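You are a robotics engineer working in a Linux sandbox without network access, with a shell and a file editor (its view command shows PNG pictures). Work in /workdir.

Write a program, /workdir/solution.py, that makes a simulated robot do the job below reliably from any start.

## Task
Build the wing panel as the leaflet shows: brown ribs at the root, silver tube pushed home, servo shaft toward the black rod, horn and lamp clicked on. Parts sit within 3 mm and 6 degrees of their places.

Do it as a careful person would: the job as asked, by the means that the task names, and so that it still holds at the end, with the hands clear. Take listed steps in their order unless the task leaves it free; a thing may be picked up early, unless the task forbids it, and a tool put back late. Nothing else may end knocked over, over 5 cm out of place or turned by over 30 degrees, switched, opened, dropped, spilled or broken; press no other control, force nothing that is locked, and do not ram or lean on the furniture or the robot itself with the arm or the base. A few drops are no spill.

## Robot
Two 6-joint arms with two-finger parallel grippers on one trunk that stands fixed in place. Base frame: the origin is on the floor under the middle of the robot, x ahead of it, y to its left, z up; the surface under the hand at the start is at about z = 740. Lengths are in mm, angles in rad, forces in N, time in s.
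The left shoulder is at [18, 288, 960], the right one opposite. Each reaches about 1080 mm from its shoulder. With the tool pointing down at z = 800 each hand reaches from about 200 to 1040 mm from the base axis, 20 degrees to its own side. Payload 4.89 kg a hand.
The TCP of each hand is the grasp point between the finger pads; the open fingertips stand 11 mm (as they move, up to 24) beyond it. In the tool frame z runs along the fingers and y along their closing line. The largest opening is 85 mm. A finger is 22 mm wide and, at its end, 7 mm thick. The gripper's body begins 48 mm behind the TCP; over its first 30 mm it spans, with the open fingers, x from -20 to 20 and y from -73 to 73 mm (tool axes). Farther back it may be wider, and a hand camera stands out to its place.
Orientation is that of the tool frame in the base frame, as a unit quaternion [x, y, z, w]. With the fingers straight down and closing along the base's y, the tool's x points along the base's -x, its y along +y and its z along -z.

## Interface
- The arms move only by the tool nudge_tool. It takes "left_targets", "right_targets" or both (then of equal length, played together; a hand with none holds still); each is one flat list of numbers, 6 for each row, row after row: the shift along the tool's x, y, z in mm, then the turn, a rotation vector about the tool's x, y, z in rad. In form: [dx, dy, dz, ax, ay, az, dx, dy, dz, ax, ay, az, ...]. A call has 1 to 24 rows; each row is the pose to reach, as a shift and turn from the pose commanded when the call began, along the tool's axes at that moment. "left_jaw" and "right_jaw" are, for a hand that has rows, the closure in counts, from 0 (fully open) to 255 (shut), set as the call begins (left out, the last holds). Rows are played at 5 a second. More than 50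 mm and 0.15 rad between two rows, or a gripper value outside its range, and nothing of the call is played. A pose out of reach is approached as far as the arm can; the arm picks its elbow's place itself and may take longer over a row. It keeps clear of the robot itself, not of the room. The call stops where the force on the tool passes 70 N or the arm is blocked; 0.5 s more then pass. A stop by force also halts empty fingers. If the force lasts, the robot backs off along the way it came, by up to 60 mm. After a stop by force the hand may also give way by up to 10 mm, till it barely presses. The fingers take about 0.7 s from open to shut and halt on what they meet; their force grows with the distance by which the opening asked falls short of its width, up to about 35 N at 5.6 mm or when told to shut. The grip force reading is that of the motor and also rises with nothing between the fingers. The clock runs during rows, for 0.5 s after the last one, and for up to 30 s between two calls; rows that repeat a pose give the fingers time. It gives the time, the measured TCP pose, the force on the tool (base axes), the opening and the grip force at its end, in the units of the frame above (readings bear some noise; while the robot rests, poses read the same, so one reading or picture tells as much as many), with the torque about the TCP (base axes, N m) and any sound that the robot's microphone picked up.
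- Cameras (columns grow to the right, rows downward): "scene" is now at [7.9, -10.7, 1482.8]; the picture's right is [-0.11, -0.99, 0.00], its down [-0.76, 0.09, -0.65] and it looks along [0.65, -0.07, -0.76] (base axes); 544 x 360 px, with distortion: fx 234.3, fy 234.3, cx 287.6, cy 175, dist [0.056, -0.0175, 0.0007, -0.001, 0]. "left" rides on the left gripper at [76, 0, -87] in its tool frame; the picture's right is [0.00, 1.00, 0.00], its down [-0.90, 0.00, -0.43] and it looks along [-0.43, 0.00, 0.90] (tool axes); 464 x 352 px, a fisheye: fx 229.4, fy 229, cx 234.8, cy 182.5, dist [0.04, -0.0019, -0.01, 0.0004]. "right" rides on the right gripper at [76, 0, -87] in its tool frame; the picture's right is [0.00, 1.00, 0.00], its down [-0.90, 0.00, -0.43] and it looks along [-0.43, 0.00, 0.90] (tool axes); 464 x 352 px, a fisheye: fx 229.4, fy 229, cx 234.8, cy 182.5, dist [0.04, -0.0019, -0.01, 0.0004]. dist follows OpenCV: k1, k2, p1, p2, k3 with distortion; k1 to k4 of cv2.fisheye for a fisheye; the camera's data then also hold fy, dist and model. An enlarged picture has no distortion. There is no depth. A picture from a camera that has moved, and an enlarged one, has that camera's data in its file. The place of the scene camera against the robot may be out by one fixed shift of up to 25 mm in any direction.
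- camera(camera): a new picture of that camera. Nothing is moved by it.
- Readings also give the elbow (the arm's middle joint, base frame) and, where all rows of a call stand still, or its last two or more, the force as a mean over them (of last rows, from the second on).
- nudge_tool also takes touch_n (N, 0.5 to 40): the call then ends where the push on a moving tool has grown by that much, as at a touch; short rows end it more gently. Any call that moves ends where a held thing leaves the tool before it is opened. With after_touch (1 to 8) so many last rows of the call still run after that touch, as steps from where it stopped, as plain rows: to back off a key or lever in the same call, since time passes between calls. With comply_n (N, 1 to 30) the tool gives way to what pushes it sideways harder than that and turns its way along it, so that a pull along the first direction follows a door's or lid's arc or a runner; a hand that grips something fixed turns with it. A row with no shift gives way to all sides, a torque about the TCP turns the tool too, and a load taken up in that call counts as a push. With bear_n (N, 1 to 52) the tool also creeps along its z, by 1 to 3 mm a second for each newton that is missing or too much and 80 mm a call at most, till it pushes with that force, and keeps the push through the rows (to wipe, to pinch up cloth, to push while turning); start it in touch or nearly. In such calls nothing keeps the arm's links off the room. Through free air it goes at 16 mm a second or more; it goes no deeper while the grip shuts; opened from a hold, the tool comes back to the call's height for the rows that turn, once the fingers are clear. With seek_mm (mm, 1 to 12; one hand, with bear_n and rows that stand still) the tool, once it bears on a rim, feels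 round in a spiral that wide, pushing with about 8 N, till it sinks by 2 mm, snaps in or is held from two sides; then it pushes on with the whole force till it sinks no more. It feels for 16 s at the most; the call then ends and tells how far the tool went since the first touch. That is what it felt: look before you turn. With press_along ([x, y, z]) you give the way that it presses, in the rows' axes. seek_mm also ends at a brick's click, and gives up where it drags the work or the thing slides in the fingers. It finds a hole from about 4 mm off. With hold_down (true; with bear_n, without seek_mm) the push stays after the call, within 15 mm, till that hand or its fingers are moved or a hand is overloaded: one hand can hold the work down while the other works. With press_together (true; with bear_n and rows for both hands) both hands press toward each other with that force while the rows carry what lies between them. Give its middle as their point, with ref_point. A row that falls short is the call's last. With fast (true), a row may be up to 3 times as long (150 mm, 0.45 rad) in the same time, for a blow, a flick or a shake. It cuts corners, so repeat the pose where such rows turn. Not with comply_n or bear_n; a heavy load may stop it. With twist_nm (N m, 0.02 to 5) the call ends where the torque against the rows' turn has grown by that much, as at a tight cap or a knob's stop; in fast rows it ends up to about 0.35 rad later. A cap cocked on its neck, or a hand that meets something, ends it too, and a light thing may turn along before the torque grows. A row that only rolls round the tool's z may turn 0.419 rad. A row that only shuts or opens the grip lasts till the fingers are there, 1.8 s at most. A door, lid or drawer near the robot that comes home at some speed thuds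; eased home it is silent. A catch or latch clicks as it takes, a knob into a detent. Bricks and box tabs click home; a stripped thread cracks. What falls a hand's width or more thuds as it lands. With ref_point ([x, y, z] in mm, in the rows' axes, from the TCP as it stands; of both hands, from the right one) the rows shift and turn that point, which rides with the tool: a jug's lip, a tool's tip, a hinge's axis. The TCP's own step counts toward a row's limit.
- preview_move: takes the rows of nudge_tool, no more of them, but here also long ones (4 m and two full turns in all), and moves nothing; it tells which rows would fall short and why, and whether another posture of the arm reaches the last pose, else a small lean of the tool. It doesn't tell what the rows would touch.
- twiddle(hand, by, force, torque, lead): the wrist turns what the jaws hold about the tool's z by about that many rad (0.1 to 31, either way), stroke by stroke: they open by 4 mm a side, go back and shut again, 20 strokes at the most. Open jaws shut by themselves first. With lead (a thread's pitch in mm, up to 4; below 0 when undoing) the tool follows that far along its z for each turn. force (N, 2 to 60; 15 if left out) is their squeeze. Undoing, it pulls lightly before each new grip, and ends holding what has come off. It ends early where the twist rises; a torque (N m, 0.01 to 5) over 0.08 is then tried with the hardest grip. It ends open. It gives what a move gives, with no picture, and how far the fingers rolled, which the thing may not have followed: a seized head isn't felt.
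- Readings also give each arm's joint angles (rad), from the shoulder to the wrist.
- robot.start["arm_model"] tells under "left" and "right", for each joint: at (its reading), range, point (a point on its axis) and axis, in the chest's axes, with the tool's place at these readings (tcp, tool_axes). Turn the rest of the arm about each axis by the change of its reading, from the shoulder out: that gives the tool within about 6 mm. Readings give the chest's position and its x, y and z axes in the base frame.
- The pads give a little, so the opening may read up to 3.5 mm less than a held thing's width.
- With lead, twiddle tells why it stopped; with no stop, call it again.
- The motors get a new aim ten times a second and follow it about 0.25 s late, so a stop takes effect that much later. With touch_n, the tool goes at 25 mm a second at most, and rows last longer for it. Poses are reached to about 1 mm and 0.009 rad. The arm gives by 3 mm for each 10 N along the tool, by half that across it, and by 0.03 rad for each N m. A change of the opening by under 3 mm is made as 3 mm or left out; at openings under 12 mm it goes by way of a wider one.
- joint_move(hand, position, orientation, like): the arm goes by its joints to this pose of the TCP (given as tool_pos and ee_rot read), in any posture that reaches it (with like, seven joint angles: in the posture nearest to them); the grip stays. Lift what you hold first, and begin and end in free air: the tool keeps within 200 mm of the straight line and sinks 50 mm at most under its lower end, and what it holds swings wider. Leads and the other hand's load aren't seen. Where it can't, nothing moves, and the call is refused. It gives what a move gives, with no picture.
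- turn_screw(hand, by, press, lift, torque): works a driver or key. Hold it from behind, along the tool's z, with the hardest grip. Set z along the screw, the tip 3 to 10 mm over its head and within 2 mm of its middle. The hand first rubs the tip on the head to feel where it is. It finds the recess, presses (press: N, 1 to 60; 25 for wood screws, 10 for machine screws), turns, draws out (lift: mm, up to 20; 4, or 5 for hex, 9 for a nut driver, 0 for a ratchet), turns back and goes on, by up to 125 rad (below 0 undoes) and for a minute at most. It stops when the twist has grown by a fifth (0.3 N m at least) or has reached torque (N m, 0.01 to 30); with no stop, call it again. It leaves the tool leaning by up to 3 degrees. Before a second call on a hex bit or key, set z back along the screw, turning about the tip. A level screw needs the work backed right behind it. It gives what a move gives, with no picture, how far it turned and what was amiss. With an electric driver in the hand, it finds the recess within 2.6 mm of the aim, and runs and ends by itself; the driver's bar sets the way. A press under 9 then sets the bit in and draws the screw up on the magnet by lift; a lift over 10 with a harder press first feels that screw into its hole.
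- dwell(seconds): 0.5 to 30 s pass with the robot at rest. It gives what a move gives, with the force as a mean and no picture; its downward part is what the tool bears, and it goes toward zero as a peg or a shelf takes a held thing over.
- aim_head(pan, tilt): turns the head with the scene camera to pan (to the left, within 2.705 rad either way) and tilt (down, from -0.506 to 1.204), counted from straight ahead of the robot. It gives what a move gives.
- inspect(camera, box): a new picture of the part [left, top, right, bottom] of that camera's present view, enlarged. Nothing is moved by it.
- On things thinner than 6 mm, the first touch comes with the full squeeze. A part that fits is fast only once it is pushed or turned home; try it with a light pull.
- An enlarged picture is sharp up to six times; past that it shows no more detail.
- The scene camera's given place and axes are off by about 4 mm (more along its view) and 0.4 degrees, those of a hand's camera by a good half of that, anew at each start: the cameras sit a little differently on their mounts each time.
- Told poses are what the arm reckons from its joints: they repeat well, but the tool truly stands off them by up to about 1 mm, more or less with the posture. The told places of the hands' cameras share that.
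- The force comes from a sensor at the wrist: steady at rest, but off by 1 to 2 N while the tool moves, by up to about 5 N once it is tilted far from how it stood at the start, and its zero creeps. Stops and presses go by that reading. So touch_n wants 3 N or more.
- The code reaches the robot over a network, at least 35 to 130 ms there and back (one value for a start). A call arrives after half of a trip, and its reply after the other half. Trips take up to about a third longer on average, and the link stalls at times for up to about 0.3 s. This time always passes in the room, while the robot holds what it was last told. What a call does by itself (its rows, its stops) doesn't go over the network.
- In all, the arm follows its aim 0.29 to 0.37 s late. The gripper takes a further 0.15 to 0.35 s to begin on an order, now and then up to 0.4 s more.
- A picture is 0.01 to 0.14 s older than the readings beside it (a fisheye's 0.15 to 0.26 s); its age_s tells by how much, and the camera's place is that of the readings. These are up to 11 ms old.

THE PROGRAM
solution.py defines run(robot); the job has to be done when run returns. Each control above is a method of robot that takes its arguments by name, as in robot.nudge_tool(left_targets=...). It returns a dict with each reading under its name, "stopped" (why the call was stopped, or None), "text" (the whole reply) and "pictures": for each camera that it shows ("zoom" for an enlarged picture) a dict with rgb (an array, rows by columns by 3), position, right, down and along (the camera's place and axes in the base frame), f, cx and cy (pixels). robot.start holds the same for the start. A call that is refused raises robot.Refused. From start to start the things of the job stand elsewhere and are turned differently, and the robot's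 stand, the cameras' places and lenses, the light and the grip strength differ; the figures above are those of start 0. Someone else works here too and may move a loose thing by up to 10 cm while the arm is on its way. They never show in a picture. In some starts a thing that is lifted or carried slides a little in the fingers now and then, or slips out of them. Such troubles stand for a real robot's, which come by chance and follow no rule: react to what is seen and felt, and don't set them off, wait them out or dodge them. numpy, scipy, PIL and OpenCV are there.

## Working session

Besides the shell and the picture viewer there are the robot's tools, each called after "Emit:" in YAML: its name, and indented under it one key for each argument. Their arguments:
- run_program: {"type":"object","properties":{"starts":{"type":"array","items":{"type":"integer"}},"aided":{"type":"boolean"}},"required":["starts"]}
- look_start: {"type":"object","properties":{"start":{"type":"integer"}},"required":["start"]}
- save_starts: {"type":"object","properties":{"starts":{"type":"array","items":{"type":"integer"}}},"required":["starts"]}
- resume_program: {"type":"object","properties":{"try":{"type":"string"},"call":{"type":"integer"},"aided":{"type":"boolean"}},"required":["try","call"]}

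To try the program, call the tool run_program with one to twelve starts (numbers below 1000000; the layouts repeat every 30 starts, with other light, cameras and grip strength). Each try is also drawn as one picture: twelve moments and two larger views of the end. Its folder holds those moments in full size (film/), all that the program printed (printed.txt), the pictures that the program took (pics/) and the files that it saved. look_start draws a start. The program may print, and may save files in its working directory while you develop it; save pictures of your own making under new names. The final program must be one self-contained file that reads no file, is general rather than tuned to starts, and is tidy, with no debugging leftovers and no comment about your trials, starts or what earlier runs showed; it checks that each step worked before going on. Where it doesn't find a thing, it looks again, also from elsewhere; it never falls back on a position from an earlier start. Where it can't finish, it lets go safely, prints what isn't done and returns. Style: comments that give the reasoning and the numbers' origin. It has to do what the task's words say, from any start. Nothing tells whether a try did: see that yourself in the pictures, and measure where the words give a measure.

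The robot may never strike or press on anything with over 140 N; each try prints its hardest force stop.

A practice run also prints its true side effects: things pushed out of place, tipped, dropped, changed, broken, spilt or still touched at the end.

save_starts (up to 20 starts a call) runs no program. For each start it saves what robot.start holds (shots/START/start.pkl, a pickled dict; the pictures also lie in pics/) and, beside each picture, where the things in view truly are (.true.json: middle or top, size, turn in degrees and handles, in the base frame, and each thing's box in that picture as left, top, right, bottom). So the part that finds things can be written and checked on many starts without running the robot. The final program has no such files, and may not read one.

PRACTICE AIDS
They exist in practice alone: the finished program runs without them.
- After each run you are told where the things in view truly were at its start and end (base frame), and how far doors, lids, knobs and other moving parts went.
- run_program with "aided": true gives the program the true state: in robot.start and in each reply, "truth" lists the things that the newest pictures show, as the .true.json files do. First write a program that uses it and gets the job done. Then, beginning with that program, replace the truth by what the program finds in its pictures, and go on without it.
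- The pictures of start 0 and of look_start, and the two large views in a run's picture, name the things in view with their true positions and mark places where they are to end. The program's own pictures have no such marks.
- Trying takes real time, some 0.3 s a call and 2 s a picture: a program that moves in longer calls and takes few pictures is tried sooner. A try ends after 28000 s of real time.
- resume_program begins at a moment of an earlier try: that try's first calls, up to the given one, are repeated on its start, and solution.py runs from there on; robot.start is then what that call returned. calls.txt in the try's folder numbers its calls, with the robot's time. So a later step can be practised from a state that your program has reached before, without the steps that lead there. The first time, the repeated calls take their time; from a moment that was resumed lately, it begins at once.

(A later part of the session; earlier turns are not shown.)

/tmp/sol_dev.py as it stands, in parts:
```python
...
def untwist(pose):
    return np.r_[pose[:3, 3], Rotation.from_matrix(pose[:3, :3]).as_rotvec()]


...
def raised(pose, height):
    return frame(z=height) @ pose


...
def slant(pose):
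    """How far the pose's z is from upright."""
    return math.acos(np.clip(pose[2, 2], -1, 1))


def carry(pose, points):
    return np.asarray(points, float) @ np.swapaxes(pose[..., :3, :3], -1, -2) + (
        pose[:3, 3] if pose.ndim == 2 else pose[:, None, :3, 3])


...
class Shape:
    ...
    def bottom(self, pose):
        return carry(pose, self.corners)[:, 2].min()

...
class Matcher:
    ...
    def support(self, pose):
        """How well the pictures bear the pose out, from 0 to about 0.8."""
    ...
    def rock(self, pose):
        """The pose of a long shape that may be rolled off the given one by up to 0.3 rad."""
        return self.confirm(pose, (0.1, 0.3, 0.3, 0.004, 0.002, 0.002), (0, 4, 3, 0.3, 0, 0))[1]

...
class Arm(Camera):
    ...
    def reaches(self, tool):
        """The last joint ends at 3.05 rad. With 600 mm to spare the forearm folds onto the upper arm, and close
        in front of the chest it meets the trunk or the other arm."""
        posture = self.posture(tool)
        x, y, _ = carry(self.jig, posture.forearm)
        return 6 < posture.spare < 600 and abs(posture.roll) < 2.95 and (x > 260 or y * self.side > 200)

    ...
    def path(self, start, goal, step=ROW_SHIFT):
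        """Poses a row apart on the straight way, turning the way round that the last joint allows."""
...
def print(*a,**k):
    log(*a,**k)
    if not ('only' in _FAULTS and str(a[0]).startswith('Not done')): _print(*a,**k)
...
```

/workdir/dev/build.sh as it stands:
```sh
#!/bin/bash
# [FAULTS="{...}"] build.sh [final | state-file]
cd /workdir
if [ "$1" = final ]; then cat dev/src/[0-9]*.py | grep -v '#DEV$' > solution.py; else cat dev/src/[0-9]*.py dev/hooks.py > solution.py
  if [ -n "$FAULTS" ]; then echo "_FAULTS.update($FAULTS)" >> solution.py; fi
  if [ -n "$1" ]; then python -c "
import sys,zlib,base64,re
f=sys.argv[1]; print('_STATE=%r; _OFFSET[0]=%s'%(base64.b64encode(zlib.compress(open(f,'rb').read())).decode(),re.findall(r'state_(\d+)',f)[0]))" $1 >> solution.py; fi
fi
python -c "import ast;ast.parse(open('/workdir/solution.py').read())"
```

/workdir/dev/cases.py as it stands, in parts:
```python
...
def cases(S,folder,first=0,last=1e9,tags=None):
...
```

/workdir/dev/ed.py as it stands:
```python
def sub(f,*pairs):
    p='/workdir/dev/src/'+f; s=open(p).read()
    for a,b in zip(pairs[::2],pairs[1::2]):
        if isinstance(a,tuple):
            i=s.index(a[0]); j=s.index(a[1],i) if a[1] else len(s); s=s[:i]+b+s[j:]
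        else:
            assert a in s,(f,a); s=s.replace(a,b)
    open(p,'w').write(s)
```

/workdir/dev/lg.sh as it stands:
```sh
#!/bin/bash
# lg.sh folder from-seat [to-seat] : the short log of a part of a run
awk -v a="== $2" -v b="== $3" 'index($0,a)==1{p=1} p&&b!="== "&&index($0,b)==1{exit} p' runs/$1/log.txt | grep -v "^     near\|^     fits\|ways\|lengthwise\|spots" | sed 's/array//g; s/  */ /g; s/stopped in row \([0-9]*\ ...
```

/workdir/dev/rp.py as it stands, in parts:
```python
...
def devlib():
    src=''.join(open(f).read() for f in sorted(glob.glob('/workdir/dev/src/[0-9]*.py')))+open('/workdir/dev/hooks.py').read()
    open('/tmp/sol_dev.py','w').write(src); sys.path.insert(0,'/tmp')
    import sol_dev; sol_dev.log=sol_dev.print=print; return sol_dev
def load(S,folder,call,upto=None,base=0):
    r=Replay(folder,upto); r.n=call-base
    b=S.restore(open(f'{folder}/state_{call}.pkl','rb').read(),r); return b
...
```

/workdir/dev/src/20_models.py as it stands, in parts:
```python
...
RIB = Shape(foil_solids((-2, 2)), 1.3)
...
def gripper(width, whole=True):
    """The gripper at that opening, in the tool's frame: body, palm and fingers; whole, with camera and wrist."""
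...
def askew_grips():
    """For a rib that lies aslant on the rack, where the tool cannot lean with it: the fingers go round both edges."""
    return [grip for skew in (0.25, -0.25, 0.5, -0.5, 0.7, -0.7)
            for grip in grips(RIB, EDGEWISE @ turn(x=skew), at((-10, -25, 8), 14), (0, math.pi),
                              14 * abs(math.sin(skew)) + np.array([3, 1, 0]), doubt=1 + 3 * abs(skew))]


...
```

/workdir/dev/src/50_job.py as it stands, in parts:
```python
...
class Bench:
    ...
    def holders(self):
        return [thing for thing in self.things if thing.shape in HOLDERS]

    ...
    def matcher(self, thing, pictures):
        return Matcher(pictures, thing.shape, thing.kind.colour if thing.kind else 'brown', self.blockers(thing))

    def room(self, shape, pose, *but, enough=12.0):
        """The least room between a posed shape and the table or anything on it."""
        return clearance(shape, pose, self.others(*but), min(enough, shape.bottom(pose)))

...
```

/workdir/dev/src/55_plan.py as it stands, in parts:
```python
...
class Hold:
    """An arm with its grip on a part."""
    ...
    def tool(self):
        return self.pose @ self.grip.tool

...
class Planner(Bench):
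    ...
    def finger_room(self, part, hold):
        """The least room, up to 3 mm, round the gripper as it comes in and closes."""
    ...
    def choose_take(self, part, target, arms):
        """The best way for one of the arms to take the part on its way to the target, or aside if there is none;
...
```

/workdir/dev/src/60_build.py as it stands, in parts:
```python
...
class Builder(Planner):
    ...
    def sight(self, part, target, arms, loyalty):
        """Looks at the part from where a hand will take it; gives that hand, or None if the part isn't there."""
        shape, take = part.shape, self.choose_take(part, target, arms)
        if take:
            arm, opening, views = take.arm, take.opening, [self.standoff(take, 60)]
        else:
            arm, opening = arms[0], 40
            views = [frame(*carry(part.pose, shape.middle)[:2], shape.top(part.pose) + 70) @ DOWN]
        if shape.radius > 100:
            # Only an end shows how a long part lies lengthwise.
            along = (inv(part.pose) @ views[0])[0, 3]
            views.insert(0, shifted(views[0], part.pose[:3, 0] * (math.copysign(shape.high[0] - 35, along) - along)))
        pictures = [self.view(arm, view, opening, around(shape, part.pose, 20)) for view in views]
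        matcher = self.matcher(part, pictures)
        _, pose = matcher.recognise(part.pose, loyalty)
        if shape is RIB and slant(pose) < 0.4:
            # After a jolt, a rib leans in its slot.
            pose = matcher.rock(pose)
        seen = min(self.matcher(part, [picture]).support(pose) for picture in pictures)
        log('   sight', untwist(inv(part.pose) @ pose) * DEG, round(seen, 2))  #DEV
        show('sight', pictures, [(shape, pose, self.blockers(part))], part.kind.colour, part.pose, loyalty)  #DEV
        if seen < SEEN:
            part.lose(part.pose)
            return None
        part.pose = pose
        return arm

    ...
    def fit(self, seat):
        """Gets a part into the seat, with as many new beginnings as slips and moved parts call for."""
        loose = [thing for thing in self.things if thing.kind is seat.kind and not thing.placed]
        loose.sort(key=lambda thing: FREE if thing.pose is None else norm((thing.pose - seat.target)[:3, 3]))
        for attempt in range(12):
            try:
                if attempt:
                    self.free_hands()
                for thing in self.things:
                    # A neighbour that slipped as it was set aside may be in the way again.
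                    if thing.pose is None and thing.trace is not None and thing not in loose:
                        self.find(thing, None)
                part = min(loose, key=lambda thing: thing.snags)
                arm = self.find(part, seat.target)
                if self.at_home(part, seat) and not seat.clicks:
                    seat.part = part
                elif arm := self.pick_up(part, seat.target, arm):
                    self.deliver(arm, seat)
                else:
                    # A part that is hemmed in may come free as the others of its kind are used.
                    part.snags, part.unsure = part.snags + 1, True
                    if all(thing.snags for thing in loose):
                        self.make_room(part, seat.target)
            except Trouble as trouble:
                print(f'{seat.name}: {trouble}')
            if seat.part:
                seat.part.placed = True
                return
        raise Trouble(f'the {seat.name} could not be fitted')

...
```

```bash
cd /workdir; dev/lg.sh 040_start7 "rib 3" "wing tip" | cut -c1-130 | grep -v "held\|feel\|placed"| head -52
```

```text
== rib 3 call 0 t 445.4
 discover [151. -495. 15.] 0.5 (([161.97, -485.64, 23.96]), ([1. , -0.08, -0.06]), ([0.09, 0.38, 0.92])) call 18
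 sight [0.14 -0.47 0.06 0.22 -0.05 -0.08] 0.48
 make room ('balsa rib', ([165.25, -514.52, 8.01]))
 sight [0.19 0.33 -0.1 -0.05 0.01 0.1] 0.8
 grasp right [40. 0. 19.] dir [-0.2 0. -0.98] w 4.0 lean 0.35 roll -0.09 cost 6.2 call 29
 closed 3.9 miss [0.01 0.07 0.43 0.18 -0.02 -0.08] force [-0.3, -0.7, -1.0]
 lay down [250. -680. 0. -0. -0. -135.01] call 33
 discover [150. -480. 15.] 0.46 (([161.89, -485.8 , 24.38]), ([1. , -0.07, -0.06]), ([0.09, 0.41, 0.91])) call 61
 sight [0.35 -0.19 0.1 -0.13 0. 0.01] 0.5
 make room None
 shove right [63.34 -487.5 47.52] [49.87 -3.6 0.] False call 65
 shoved [52.93 -3.64 -0.16] [-0.5, -0.4, -0.5] None
 refit balsa rib [0.67 -6.87 1.13 -19.48 -0.4 2.21] 0.36 0.6
 discover [166. -491. 15.] 0.47 (([180.75, -494.04, 15.14]), ([1. , -0.01, 0.]), ([0.01, 0.83, 0.56])) call 89
 sight [0.5 -0.3 0.1 -0.06 0.01 -0.06] 0.5
 make room ('balsa rib', ([165.96, -484.53, 7.85]))
 sight [0.16 -0.18 -0.07 -0.07 0.01 0.11] 0.86
 grasp right [-8. 0. 24.] dir [0. 0. -1.] w 4.0 lean 0.35 roll -0.11 cost 3.4 call 100
 closed 3.9 miss [-0.26 -0.4 0.4 -0.14 -0.13 -0.07] force [-1.1, -1.6, -0.5]
 lay down [70. -710. 0. 0. 0. 135.01] call 104
 discover [168. -490. 15.] 0.48 (([180.8 , -492.73, 13.08]), ([1. , -0.01, 0.01]), ([0. , 0.9 , 0.43])) call 131
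 sight [0.25 -0.38 -0.01 -0.06 0.04 -0.02] 0.47
 make room None
rib 3: the fingers cannot get at the brown rib
 discover [168. -490. 15.] 0.45 (([180.88, -492.87, 13.57]), ([1. , -0.01, 0.01]), ([0.01, 0.92, 0.4])) call 154
 discover [170. -421. 15.] 0.46 (([180.37, -493. , 14.53]), ([1. , -0.01, 0.]), ([0.01, 0.9 , 0.44])) call 162
 discover [161. -565. 15.] 0.47 (([180.26, -492.3 , 13.52]), ([1. , -0.01, 0.]), ([0.01, 0.9 , 0.43])) call 170
 discover [181. -493. 0.] 0.47 (([180.62, -493.02, 13.34]), ([1. , -0.01, 0.01]), ([0.01, 0.92, 0.4])) call 178
 sight [0.71 -0.56 -0.73 -0.02 -0.1 0.06] 0.47
 make room None
rib 3: the fingers cannot get at the brown rib
 discover [167. -490. 15.] 0.44 (([180.65, -492.92, 13.34]), ([1. , -0.01, 0.]), ([0.01, 0.94, 0.33])) call 201
 discover [168. -421. 15.] 0.48 (([180.48, -493.07, 13.97]), ([1. , -0.01, 0.]), ([0.01, 0.9 , 0.44])) call 209
 discover [154. -564. 15.] 0.48 (([180.47, -492.45, 13.36]), ([1. , -0.01, 0.]), ([0.01, 0.9 , 0.43])) call 217
 discover [181. -493. 0.] 0.46 (([180.4 , -493.25, 13.85]), ([1. , -0.01, 0.01]), ([0.01, 0.92, 0.39])) call 225
 sight [0.19 -0.65 -0.7 -0.03 -0.11 0.01] 0.47
 make room None
rib 3: the fingers cannot get at the brown rib
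 discover [167. -490. 15.] 0.44 (([180.56, -493.02, 13.41]), ([1. , -0.01, 0.01]), ([0.01, 0.93, 0.36])) call 248
 discover [166. -421. 15.] 0.47 (([180.45, -493.1 , 14.33]), ([1. , -0.01, 0.]), ([0.01, 0.9 , 0.44])) call 256
 discover [162. -570. 15.] 0.49 (([180.1 , -492.46, 13.35]), ([1. , -0.01, 0.]), ([0.01, 0.9 , 0.43])) call 264
 discover [181. -493. 0.] 0.47 (([180.5 , -493.22, 13.69]), ([1. , -0.01, 0.01]), ([0.01, 0.91, 0.42])) call 272
 sight [0.73 -0.67 -0.76 -0.02 -0.06 -0.01] 0.48
 make room None
 shove right [279.56 -504.2 31.71] [-30. 0.36 0.] False call 276
 shoved [-32.63 0.28 0.48] [-0.4, -0.6, -1.0] None
 discover [137. -492. 15.] 0.47 (([150.3 , -493.09, 14.4]), ([1. , -0.01, 0.01]), ([0.01, 0.87, 0.49])) call 300
 sight [0.39 0.26 0.37 -0.02 0.14 0.07] 0.48
 grasp right [-58. 0. 10.] dir [0. 1. -0.] w 26.9 lean 0.51 roll 0.26 cost 9.2 call 307
 closed 27.3 miss [0.12 -0.09 -0.08 -0.05 0.03 -0.19] force [-0.2, -0.8, 0.9]
 meeting [0.41 0.39 -0.18 -3.25 0.08 0.66] 0.49
```

```bash
cd /workdir; cat > /tmp/t1.py <<'E'
import sys,time; sys.path.insert(0,'/workdir/dev')
from rp import *
from cases import cases
S=devlib()
b=load(S,'runs/037_start7',273)
for tag,pics,items,extra in cases(S,'runs/040_start7',131,140,['sight']):
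    sh,T,bl=items[0]
part=[t for t in b.things if t.kind is S.BROWN_RIB and not t.placed][0]; part.pose=T
for t,(s,p,m) in zip([t for t in b.things if t is not part and t.pose is not None],bl): assert t.shape is s; t.pose=p
rack=b.holders()[0]
for t in b.things:
    if t.shape is S.RIB and not t.placed: print(t.kind.name,S.untwist(S.inv(rack.pose)@t.pose)*S.DEG)
print('bottom',S.RIB.bottom(S.inv(rack.pose)@T))
for g in S.askew_grips():
    h=S.Hold(b.right,g,T)
    l=S.slant(h.tool@S.DOWN)
    if l<0.4 and b.right.reaches(h.tool):
        o=[]
        for h.play in S.PLAYS: o.append(round(b.finger_room(part,h),1))
        print(S.carry(g.tool,g.contact[:3,3]),round(g.width,1),round(l,2),o,round(S.gripper(round(h.opening)).bottom(S.inv(rack.pose)@h.tool),1))
E
python /tmp/t1.py
```

```text
balsa rib [ 0. 90.  5. -0.  0.  0.]
brown rib [ 15.51   8.16   5.65 -64.26  -0.16   0.02]
balsa rib [ -92.98 -197.84    0.21    0.58    0.04  135.51]
balsa rib [  85.96 -165.59    0.15   -0.34    0.2  -134.12]
balsa rib [  0. -60.   5.  -0.   0.   0.]
bottom 3.7551786116203942
[-10.   0.  14.] 28.1 0.2 [-2.5, -2.5, -2.5] 1.0
[-10.   0.  14.] 28.1 0.2 [-2.0, -2.1, -2.0] 3.0
[-10.   0.  14.] 28.1 0.2 [-1.1, -1.1, -1.1] 3.9
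[-25.  -0.  14.] 28.1 0.2 [-2.5, -2.5, -2.5] 1.0
[-25.   0.  14.] 28.1 0.2 [-2.1, -2.1, -2.1] 2.9
[-25.   0.  14.] 28.1 0.2 [-1.1, -1.1, -1.1] 3.9
[ 8.  0. 14.] 26.9 0.2 [-2.5, -2.5, -2.5] 1.0
[ 8.  0. 14.] 26.9 0.2 [-2.1, -2.1, -2.0] 3.0
[ 8.  0. 14.] 26.9 0.2 [-1.1, -1.1, -1.0] 4.0
[-10.  -0.  14.] 26.4 0.06 [-1.9, -1.8, -2.0] 1.1
[-10.  -0.  14.] 26.4 0.06 [-1.5, -1.8, -1.9] 3.1
[-10.   0.  14.] 26.4 0.06 [-0.5, -0.8, -0.9] 4.1
[-25.   0.  14.] 26.5 0.06 [-1.9, -1.8, -2.0] 1.1
[-25.  -0.  14.] 26.5 0.06 [-1.5, -1.8, -1.9] 3.1
[-25.   0.  14.] 26.5 0.06 [-0.5, -0.8, -0.9] 4.1
[ 8.  0. 14.] 25.4 0.06 [-2.0, -1.8, -2.0] 1.2
[ 8. -0. 14.] 25.4 0.06 [-1.5, -1.7, -1.8] 3.2
[ 8. -0. 14.] 25.4 0.06 [-0.5, -0.7, -0.8] 4.2
[-10.   0.  14.] 24.0 0.25 [-3.3, -3.3, -3.3] -5.0
[-10.   0.  14.] 24.0 0.25 [-1.3, -1.3, -1.3] -3.1
[-10.  -0.  14.] 24.0 0.25 [-1.5, -1.7, -1.9] -2.1
[-25.  -0.  14.] 24.0 0.25 [-3.4, -3.4, -3.4] -5.0
[-25.   0.  14.] 24.0 0.25 [-1.4, -1.4, -1.4] -3.1
[-25.   0.  14.] 24.0 0.25 [-1.5, -1.7, -1.8] -2.1
[ 8.  0. 14.] 23.0 0.25 [-2.9, -2.9, -2.9] -4.8
[ 8.  0. 14.] 23.0 0.25 [-2.0, -1.8, -1.7] -2.9
[ 8.  0. 14.] 23.0 0.25 [-1.8, -1.9, -2.1] -1.9
```

```bash
cd /workdir; python - <<'E'
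import sys; sys.path.insert(0,'dev')
from ed import sub
sub('60_build.py','''        if shape is RIB and slant(pose) < 0.4:
            # After a jolt, a rib leans in its slot.
            pose = matcher.rock(pose)
        seen = min(self.matcher(part, [picture]).support(pose) for picture in pictures)
''','''        if shape is RIB and slant(pose) < 0.4:
            # After a jolt, a rib leans in its slot.
            pose = matcher.rock(pose)
        seen = min(self.matcher(part, [picture]).support(pose) for picture in pictures)
        if slant(pose) > 0.4:
            # A fit that has sunk into what the part lies on would leave the fingers no room beside it.
            pose = raised(pose, np.clip(-self.room(shape, pose, part), 0, 2))
''','for attempt in range(12):','for attempt in range(16):')
E
cat >> /tmp/t1.py <<'E'
part.pose=S.raised(T,np.clip(-b.room(S.RIB,T,part),0,2)); print(part.pose[2,3]-T[2,3])
h=b.choose_take(part,b.seats[3].target,b.arms); print(h and (h.cost,h.grip.width,h.play,S.slant(h.tool@S.DOWN)))
E
python /tmp/t1.py | tail -2
FAULTS="{'spar':0.7,'black rod':1,'silver tube':1,'trailing edge':0.5,'wing tip':0.6,'servo mount':0.7,'servo':0.7,'lamp':0.7,'horn':0.7,'seed':11,'early':7,'share':0.4,'rows':24,'limit':450}" dev/build.sh
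```

```text
1.2434764724367087
(5.960973343960131, 26.459298497681083, 10, 0.05529061861881535)
```

Emit:
run_program:
  starts: [4,9,15,18]
  aided: true

```text
start 4: the program ran to its end; ended at 1200 s after 803 calls; force stops 2, the hardest at 86 N; side effects: wg rib rack is still touched; picture: runs/041_start4/film.png
truly, at the start (base frame, mm): spruce spar middle [426.0, 34.0, 757.0], turned -90.0 degrees; spruce spar middle [460.0, 34.0, 757.0], turned -90.0 degrees; spruce spar middle [494.0, 34.0, 757.0], turned -90.0 degrees; plywood rib middle [706.0, -386.0, 759.0], turned -103.0 degrees; plywood rib middle [726.0, -298.0, 759.0], turned -103.0 degrees; plywood rib middle [693.0, -444.0, 759.0], turned -103.0 degrees; balsa rib middle [733.0, -268.0, 759.0], turned -103.0 degrees; balsa rib middle [713.0, -356.0, 759.0], turned -103.0 degrees; balsa rib middle [700.0, -415.0, 759.0], turned -103.0 degrees; balsa rib middle [719.0, -327.0, 759.0], turned -103.0 degrees; white wing tip middle [504.0, -421.0, 757.0], turned -119.0 degrees; carbon rod middle [641.0, 372.0, 757.0], turned -5.0 degrees; aluminium joiner tube middle [638.0, 337.0, 758.0], turned -5.0 degrees; trailing edge strip middle [645.0, 415.0, 756.0], turned -5.0 degrees; servo mount middle [793.0, 264.0, 747.0], turned 152.0 degrees; aileron servo middle [617.0, 222.0, 757.0], turned -52.0 degrees
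truly, at the end (base frame, mm): spruce spar middle [618.0, 3.0, 795.0], turned -90.0 degrees; spruce spar middle [477.0, -427.0, 743.0], turned 90.0 degrees; spruce spar middle [618.0, 2.0, 773.0], turned -90.0 degrees; plywood rib middle [643.0, 120.0, 784.0], turned -90.0 degrees; plywood rib middle [643.0, 166.0, 784.0], turned -90.0 degrees; plywood rib middle [643.0, 76.0, 784.0], turned -90.0 degrees; balsa rib middle [643.0, 30.0, 784.0], turned -90.0 degrees; balsa rib middle [643.0, -85.0, 784.0], turned -90.0 degrees; balsa rib middle [643.0, -125.0, 784.0], turned -90.0 degrees; balsa rib middle [643.0, -15.0, 784.0], turned -90.0 degrees; white wing tip middle [643.0, -172.0, 787.0], turned -90.0 degrees; carbon rod middle [641.0, 372.0, 757.0], turned -5.0 degrees; aluminium joiner tube middle [638.0, 337.0, 758.0], turned -5.0 degrees; trailing edge strip middle [645.0, 415.0, 756.0], turned -5.0 degrees; servo mount middle [793.0, 264.0, 747.0], turned 152.0 degrees; aileron servo middle [617.0, 222.0, 757.0], turned -52.0 degrees
lower spar: the spar slipped out of the fingers
rib 1: the brown rib slipped out of the fingers
front top spar: the spar slipped out of the fingers
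front top spar: the spar slipped out of the fingers
rear top spar: the fingers met something on their way to the spar
rear top spar: the right arm fell short
rear top spar: the right arm fell short
rear top spar: the right arm fell short
rear top spar: the right arm fell short
rear top spar: the right arm fell short
rear top spar: the right arm was stopped: stopped in row 3 (right hand): the force on the tool passed its limit at 86 N (the readings are from after the stop); the commanded pose is now the measured one
rear top spar: the right arm fell short
rear top spar: the right arm fell short
FAILED rear top spar the rear top spar could not be fitted
given up
the right arm was stopped: stopped in row 2 (right hand): the force on the tool passed its limit at 70 N (the readings are from after the stop); the commanded pose is now the measured one
Not done: rear top spar, trailing edge, black rod, silver tube, servo mount, servo, lamp, horn.
OFF: ['lower spar [1.0, 0.4, 1.9]', 'rib 1 [1.4, 0.7, 1.8]', 'rib 2 [1.3, -0.3, 1.8]', 'rib 3 [1.2, 0.7, 1.8]', 'rib 4 [1.1, -0.3, 1.9]', 'rib 5 [1.0, -0.3, 1.9]', 'rib 6 [0.9, -0.3, 1.9]', 'rib 7 [0.8, -0.3, 1.9]', 'front top spar [1.1, 1.4, 1.9]']

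start 9: the program ran to its end; ended at 1602 s after 1240 calls; force stops 0; side effects: none; picture: runs/041_start9/film.png
truly, at the start (base frame, mm): spruce spar middle [485.0, -36.0, 757.0], turned -89.0 degrees; spruce spar middle [519.0, -35.0, 757.0], turned -89.0 degrees; spruce spar middle [553.0, -34.0, 757.0], turned -89.0 degrees; plywood rib middle [730.0, -459.0, 759.0], turned -96.0 degrees; plywood rib middle [739.0, -369.0, 759.0], turned -96.0 degrees; plywood rib middle [723.0, -519.0, 759.0], turned -96.0 degrees; balsa rib middle [742.0, -339.0, 759.0], turned -96.0 degrees; balsa rib middle [733.0, -429.0, 759.0], turned -96.0 degrees; balsa rib middle [726.0, -489.0, 759.0], turned -96.0 degrees; balsa rib middle [736.0, -399.0, 759.0], turned -96.0 degrees; white wing tip middle [553.0, -576.0, 757.0], turned 158.0 degrees; carbon rod middle [772.0, 319.0, 757.0], turned 13.0 degrees; aluminium joiner tube middle [780.0, 284.0, 758.0], turned 13.0 degrees; trailing edge strip middle [762.0, 361.0, 756.0], turned 13.0 degrees; servo mount middle [696.0, 458.0, 747.0], turned -95.0 degrees; aileron servo middle [648.0, 224.0, 757.0], turned 147.0 degrees
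truly, at the end (base frame, mm): spruce spar middle [728.0, -50.0, 787.0], turned -90.0 degrees; spruce spar middle [668.0, -49.0, 795.0], turned -90.0 degrees; spruce spar middle [668.0, -48.0, 773.0], turned -90.0 degrees; plywood rib middle [692.0, 70.0, 784.0], turned -90.0 degrees; plywood rib middle [692.0, 115.0, 784.0], turned -90.0 degrees; plywood rib middle [692.0, 25.0, 784.0], turned -90.0 degrees; balsa rib middle [693.0, -20.0, 784.0], turned -90.0 degrees; balsa rib middle [693.0, -135.0, 784.0], turned -90.0 degrees; balsa rib middle [693.0, -175.0, 784.0], turned -90.0 degrees; balsa rib middle [693.0, -65.0, 784.0], turned -90.0 degrees; white wing tip middle [693.0, -222.0, 787.0], turned -90.0 degrees; carbon rod middle [622.0, -48.0, 788.0], turned -90.0 degrees; aluminium joiner tube middle [689.0, 74.0, 783.0], turned 90.0 degrees; trailing edge strip middle [791.0, -42.0, 772.0], turned -90.0 degrees; servo mount middle [696.0, 197.0, 752.0], turned -92.0 degrees; aileron servo middle [648.0, 224.0, 757.0], turned 149.0 degrees
front top spar: the spar slipped out of the fingers
trailing edge: the trailing edge slipped out of the fingers
black rod: the black rod slipped out of the fingers
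silver tube: the silver tube slipped out of the fingers
servo mount: the servo mount slipped out of the fingers
servo mount: the servo mount was not found
servo mount: the servo mount was not found
FAILED servo mount 
lamp: the lamp slipped out of the fingers
Not done: servo mount, servo, horn.
OFF: ['lower spar [2.5, 0.9, -0.0]', 'rib 4 [2.3, 0.5, -0.0]', 'rib 5 [2.6, 0.5, 0.0]', 'rib 6 [3.1, 0.5, 0.1]', 'rib 7 [3.5, 0.5, 0.2]', 'wing tip [3.8, 0.5, 0.2]', 'front top spar [2.5, -0.1, -0.0]', 'rear top spar [2.5, -0.6, -0.3]', 'trailing edge [2.9, 1.2, -1.1]', 'black rod [2.5, 0.6, -0.3]']

start 15: the program ran to its end; ended at 1910 s after 1361 calls; force stops 0; side effects: none; picture: runs/041_start15/film.png
truly, at the start (base frame, mm): spruce spar middle [484.0, 53.0, 757.0], turned -90.0 degrees; spruce spar middle [518.0, 53.0, 757.0], turned -90.0 degrees; spruce spar middle [552.0, 54.0, 757.0], turned -90.0 degrees; plywood rib middle [759.0, -342.0, 759.0], turned -51.0 degrees; plywood rib middle [702.0, -272.0, 759.0], turned -51.0 degrees; plywood rib middle [796.0, -389.0, 759.0], turned -51.0 degrees; balsa rib middle [683.0, -248.0, 759.0], turned -51.0 degrees; balsa rib middle [740.0, -318.0, 759.0], turned -51.0 degrees; balsa rib middle [777.0, -365.0, 759.0], turned -51.0 degrees; balsa rib middle [721.0, -295.0, 759.0], turned -51.0 degrees; white wing tip middle [548.0, -294.0, 757.0], turned -154.0 degrees; carbon rod middle [661.0, 441.0, 757.0], turned 7.0 degrees; aluminium joiner tube middle [666.0, 406.0, 758.0], turned 7.0 degrees; trailing edge strip middle [656.0, 484.0, 756.0], turned 7.0 degrees; servo mount middle [609.0, 304.0, 747.0], turned -173.0 degrees; aileron servo middle [734.0, 326.0, 757.0], turned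 114.0 degrees
truly, at the end (base frame, mm): spruce spar middle [728.0, 56.0, 787.0], turned 90.0 degrees; spruce spar middle [668.0, 57.0, 795.0], turned -90.0 degrees; spruce spar middle [668.0, 52.0, 773.0], turned 90.0 degrees; plywood rib middle [693.0, 170.0, 784.0], turned -90.0 degrees; plywood rib middle [693.0, 215.0, 784.0], turned -90.0 degrees; plywood rib middle [693.0, 125.0, 784.0], turned -90.0 degrees; balsa rib middle [693.0, 80.0, 784.0], turned -90.0 degrees; balsa rib middle [693.0, -35.0, 784.0], turned -90.0 degrees; balsa rib middle [693.0, -75.0, 784.0], turned -90.0 degrees; balsa rib middle [693.0, 35.0, 784.0], turned -90.0 degrees; white wing tip middle [693.0, -122.0, 787.0], turned -90.0 degrees; carbon rod middle [622.0, 51.0, 788.0], turned -90.0 degrees; aluminium joiner tube middle [690.0, 176.0, 783.0], turned 90.0 degrees; trailing edge strip middle [791.0, 59.0, 772.0], turned 90.0 degrees; servo mount middle [699.0, 0.0, 793.0], turned -90.0 degrees; aileron servo middle [699.0, 0.0, 797.0], turned 1.0 degrees
lower spar: the spar slipped out of the fingers
front top spar: the spar slipped out of the fingers
rear top spar: the spar slipped out of the fingers
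trailing edge: the trailing edge slipped out of the fingers
trailing edge: the fingers did not close on the trailing edge
trailing edge: the fingers did not close on the trailing edge
black rod: the black rod slipped out of the fingers
silver tube: the silver tube slipped out of the fingers
servo mount: the servo mount slipped out of the fingers
lamp: the fingers did not close on the lamp
lamp: the lamp slipped out of the fingers
horn: the horn slipped out of the fingers
The wing panel is built.
OFF: ['front top spar [0.7, 6.2, 0.1]', 'rear top spar [0.7, 5.1, -0.1]', 'silver tube [1.0, 1.6, -0.8]']

start 18: the program ran to its end; ended at 1685 s after 1164 calls; force stops 0; side effects: none; picture: runs/041_start18/film.png
truly, at the start (base frame, mm): spruce spar middle [421.0, 15.0, 757.0], turned -89.0 degrees; spruce spar middle [455.0, 15.0, 757.0], turned -89.0 degrees; spruce spar middle [489.0, 15.0, 757.0], turned -89.0 degrees; plywood rib middle [674.0, -384.0, 759.0], turned -86.0 degrees; plywood rib middle [668.0, -294.0, 759.0], turned -86.0 degrees; plywood rib middle [678.0, -444.0, 759.0], turned -86.0 degrees; balsa rib middle [666.0, -264.0, 759.0], turned -86.0 degrees; balsa rib middle [672.0, -354.0, 759.0], turned -86.0 degrees; balsa rib middle [676.0, -414.0, 759.0], turned -86.0 degrees; balsa rib middle [670.0, -324.0, 759.0], turned -86.0 degrees; white wing tip middle [485.0, -350.0, 757.0], turned 67.0 degrees; carbon rod middle [670.0, 393.0, 757.0], turned 3.0 degrees; aluminium joiner tube middle [672.0, 358.0, 758.0], turned 3.0 degrees; trailing edge strip middle [668.0, 437.0, 756.0], turned 3.0 degrees; servo mount middle [854.0, 169.0, 747.0], turned -27.0 degrees; aileron servo middle [657.0, 249.0, 757.0],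 turned -134.0 degrees
truly, at the end (base frame, mm): spruce spar middle [678.0, 1.0, 787.0], turned -90.0 degrees; spruce spar middle [618.0, 0.0, 795.0], turned -90.0 degrees; spruce spar middle [618.0, 2.0, 773.0], turned -90.0 degrees; plywood rib middle [643.0, 120.0, 784.0], turned -90.0 degrees; plywood rib middle [643.0, 165.0, 784.0], turned -90.0 degrees; plywood rib middle [642.0, 76.0, 784.0], turned -90.0 degrees; balsa rib middle [643.0, 30.0, 784.0], turned -90.0 degrees; balsa rib middle [643.0, -85.0, 784.0], turned -90.0 degrees; balsa rib middle [643.0, -125.0, 784.0], turned -90.0 degrees; balsa rib middle [643.0, -15.0, 784.0], turned -90.0 degrees; white wing tip middle [644.0, -172.0, 787.0], turned -90.0 degrees; carbon rod middle [572.0, 2.0, 788.0], turned -90.0 degrees; aluminium joiner tube middle [640.0, 125.0, 783.0], turned 89.0 degrees; trailing edge strip middle [741.0, 8.0, 772.0], turned -90.0 degrees; servo mount middle [648.0, -50.0, 793.0], turned -90.0 degrees; aileron servo middle [661.0, 57.0, 771.0], turned 119.0 degrees
trailing edge: the trailing edge slipped out of the fingers
black rod: the black rod slipped out of the fingers
silver tube: the fingers met something on their way to the silver tube
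silver tube: the silver tube slipped out of the fingers
servo: the servo slipped out of the fingers
servo: the fingers did not close on the servo
FAILED servo 
Not done: servo, horn.
OFF: []
```

```bash
cd /workdir; dev/lg.sh 041_start4 "front top" "zzz" | cut -c1-130 | grep -v "refit"| head -52; grep -n "fell short" runs/041_start4/log.txt | head -2
```

```text
== front top spar call 354 t 461.7
 sight [0.77 0.03 0.06 -0. 0.08 -0.26] 0.65
 grasp left [6.5 0. 3.] dir [0. 0. -1.] w 10.0 lean 0.0 roll -1.05 cost 0.1 call 367
 closed 10.0 miss [-0.14 0.14 0.21 -0.02 -0.05 -0.26] force [0.2, 0.3, 0.1]
 INJECT
 DROP at [0.15 -164.02 87.49 -0.04 0.15 90.02] width 0.0 call 377
front top spar: the spar slipped out of the fingers
 discover [-87. -148. 15.] 0.73 (([-78.36, -146.93, 2.94]), ([0.01, -1. , -0.]), ([-0., -0., 1.])) call 395
 sight [0.26 0.19 -0.04 0.03 -0.02 -0.01] 0.66
 sight [0.75 0.17 0. -0. -0.02 -0.1] 0.66
 grasp left [6.5 0. 3.] dir [0. 0. -1.] w 10.0 lean 0.0 roll -1.02 cost 0.1 call 416
 closed 10.0 miss [0.07 0.12 -0.37 -0.17 -0.02 -0.1] force [0.2, 0.4, 0.4]
 INJECT
 DROP at [-0.46 -163.09 102.14 -0.19 0.05 90.04] width 0.0 call 426
front top spar: the spar slipped out of the fingers
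 discover [35. -162. 15.] 0.69 (([0.3 , -162.34, 55.12]), ([0., -1., -0.]), ([-0.05, -0. , 1.])) call 444
 sight [-0.27 0.1 -0.02 -0. -0.07 -0.07] 0.68
== rear top spar call 452 t 590.4
 discover [-87. -148. 15.] 0.73 (([-78.36, -147.23, 2.9]), ([0.01, -1. , -0.]), ([-0., -0., 1.])) call 470
 sight [-0.27 0.21 0.01 0.02 0.05 -0.01] 0.67
 make room None
 shove left [-86.34 -147.02 30.1] [-8. -0.05 0.] True call 479
 shoved [-8.54 -0.48 -0.67] [0.5, -0.6, 1.0] None
 discover [-87. -148. 15.] 0.73 (([-78.24, -147.09, 2.89]), ([0.01, -1. , -0.]), ([-0., -0., 1.])) call 504
 sight [-0.01 0.18 0. 0.01 0.02 -0.06] 0.62
 make room None
 shove left [-86.24 -147.13 30.07] [-8. -0.05 0.] True call 513
 shoved [-8.44 -0.31 -0.69] [0.3, -0.1, 1.4] None
 discover [-87. -148. 15.] 0.72 (([-78.06, -147.28, 2.85]), ([0.01, -1. , -0.]), ([-0., -0., 1.])) call 538
 sight [-0.02 0.17 0. 0.03 0.05 0.03] 0.69
 make room None
 shove left [-86.07 -147.32 30.04] [-8. -0.06 0.] True call 547
 shoved [-7.68 -0.2 -0.47] [0.6, -0.8, 0.9] None
 discover [-87. -148. 15.] 0.73 (([-78.14, -147.12, 2.89]), ([0.01, -1. , -0.]), ([-0., -0., 1.])) call 572
 sight [0.25 0.17 -0.02 0.01 -0.01 -0.05] 0.68
 make room None
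 shove left [-86.14 -147.42 30.03] [-8. -0.04 0.] True call 581
 shoved [-8.64 -0.76 -0.27] [0.5, -0.5, 4.7] None
 discover [-86. -149. 15.] 0.73 (([-77.88, -147.43, 2.9]), ([0.01, -1. , -0.]), ([-0., -0., 1.])) call 606
 sight [0.24 0.32 -0.01 0.02 0.01 0.] 0.66
 make room None
 shove left [-85.74 -147.73 30.06] [-12.94 -7.59 0.] True call 615
 shoved [-12.63 -7.57 -2.06] [0.4, -0.8, 0.3] None
 discover [-86. -150. 15.] 0.73 (([-78.08, -148.63, 3.]), ([0.01, -1. , -0.]), ([-0., -0., 1.])) call 640
 sight [0.25 0.16 -0.02 0.02 0. -0.03] 0.66
 make room None
 shove left [-86.1 -148.93 30.16] [-8. -0.06 0.] True call 649
 shoved [-7.76 -0.68 -0.35] [0.8, -0.8, 2.0] None
 discover [-86. -150. 15.] 0.73 (([-78.01, -148.64, 2.96]), ([0.01, -1. , -0.]), ([-0., -0., 1.])) call 674
 sight [-0.01 -0.03 -0.01 0.03 0.02 0.03] 0.71
 make room None
 shove left [-78.75 -61.13 29.96] [-8. -0.06 0.] True call 683
461:rear top spar: the right arm fell short
463:rear top spar: the right arm fell short
```

```bash
cd /workdir; python -c "
import cv2
a=cv2.imread('runs/041_start4/film.png'); cv2.imwrite('/tmp/m.png',a[400:])"
```

```text
(no output)
```

View /tmp/m.png

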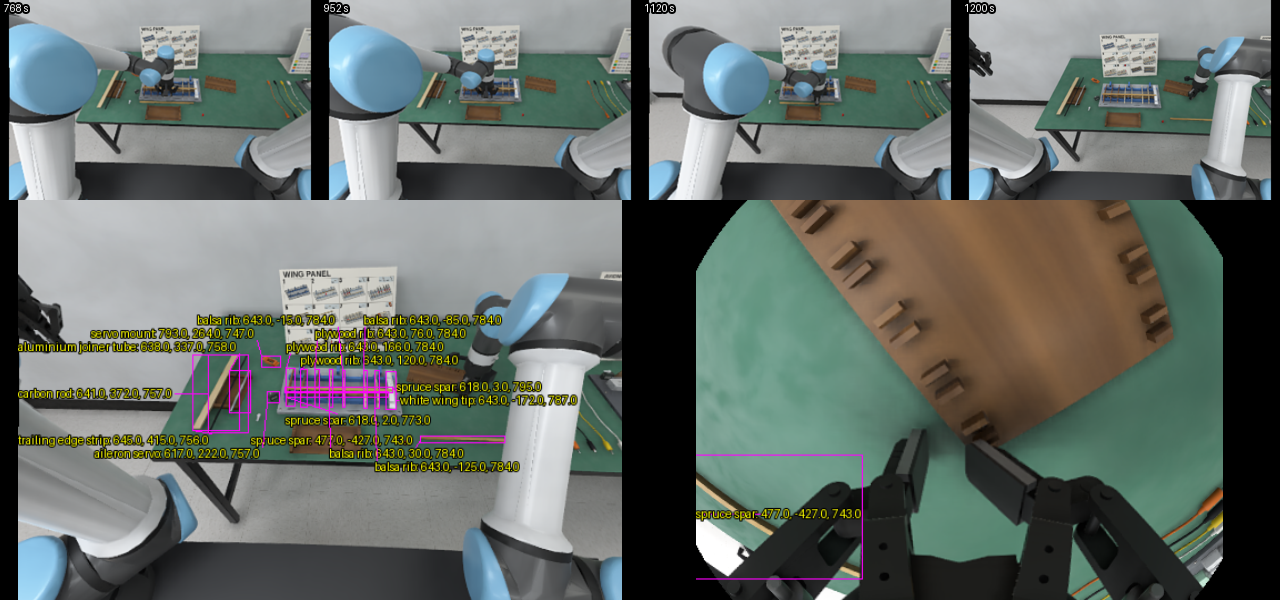

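```bash
cd /workdir; ls runs | tail -8; cat dev/lg.sh; wc -l dev/src/*; ls runs/041_start4
```

```text
037_start7
038_start12
039_start7
040_start7
041_start15
041_start18
041_start4
041_start9
#!/bin/bash
# lg.sh folder from-seat [to-seat] : the short log of a part of a run
awk -v a="== $2" -v b="== $3" 'index($0,a)==1{p=1} p&&b!="== "&&index($0,b)==1{exit} p' runs/$1/log.txt | grep -v "^     near\|^     fits\|ways\|lengthwise\|spots" | sed 's/array//g; s/  */ /g; s/stopped in row \([0-9]*\).*/stop/; s/ jig \[.*\] call/ call/; s/\[ /[/g; s/ \]/]/g' | cut -c1-135
   217 dev/src/10_geometry.py
   313 dev/src/20_models.py
   494 dev/src/30_vision.py
   273 dev/src/40_robot.py
   335 dev/src/50_job.py
   241 dev/src/55_plan.py
   490 dev/src/60_build.py
  2363 total
calls.txt
cases.pkl
film
film.png
log.txt
pano_135.jpg
pano_18.jpg
pano_387.jpg
pano_436.jpg
pano_462.jpg
pano_496.jpg
pano_530.jpg
pano_564.jpg
pano_598.jpg
pano_632.jpg
pano_666.jpg
pano_67.jpg
pano_700.jpg
pano_731.jpg
pics
printed.txt
rec.pkl
solution.py
state_113.pkl
state_168.pkl
state_192.pkl
state_216.pkl
state_240.pkl
state_282.pkl
state_306.pkl
state_330.pkl
state_354.pkl
state_40.pkl
state_452.pkl
```

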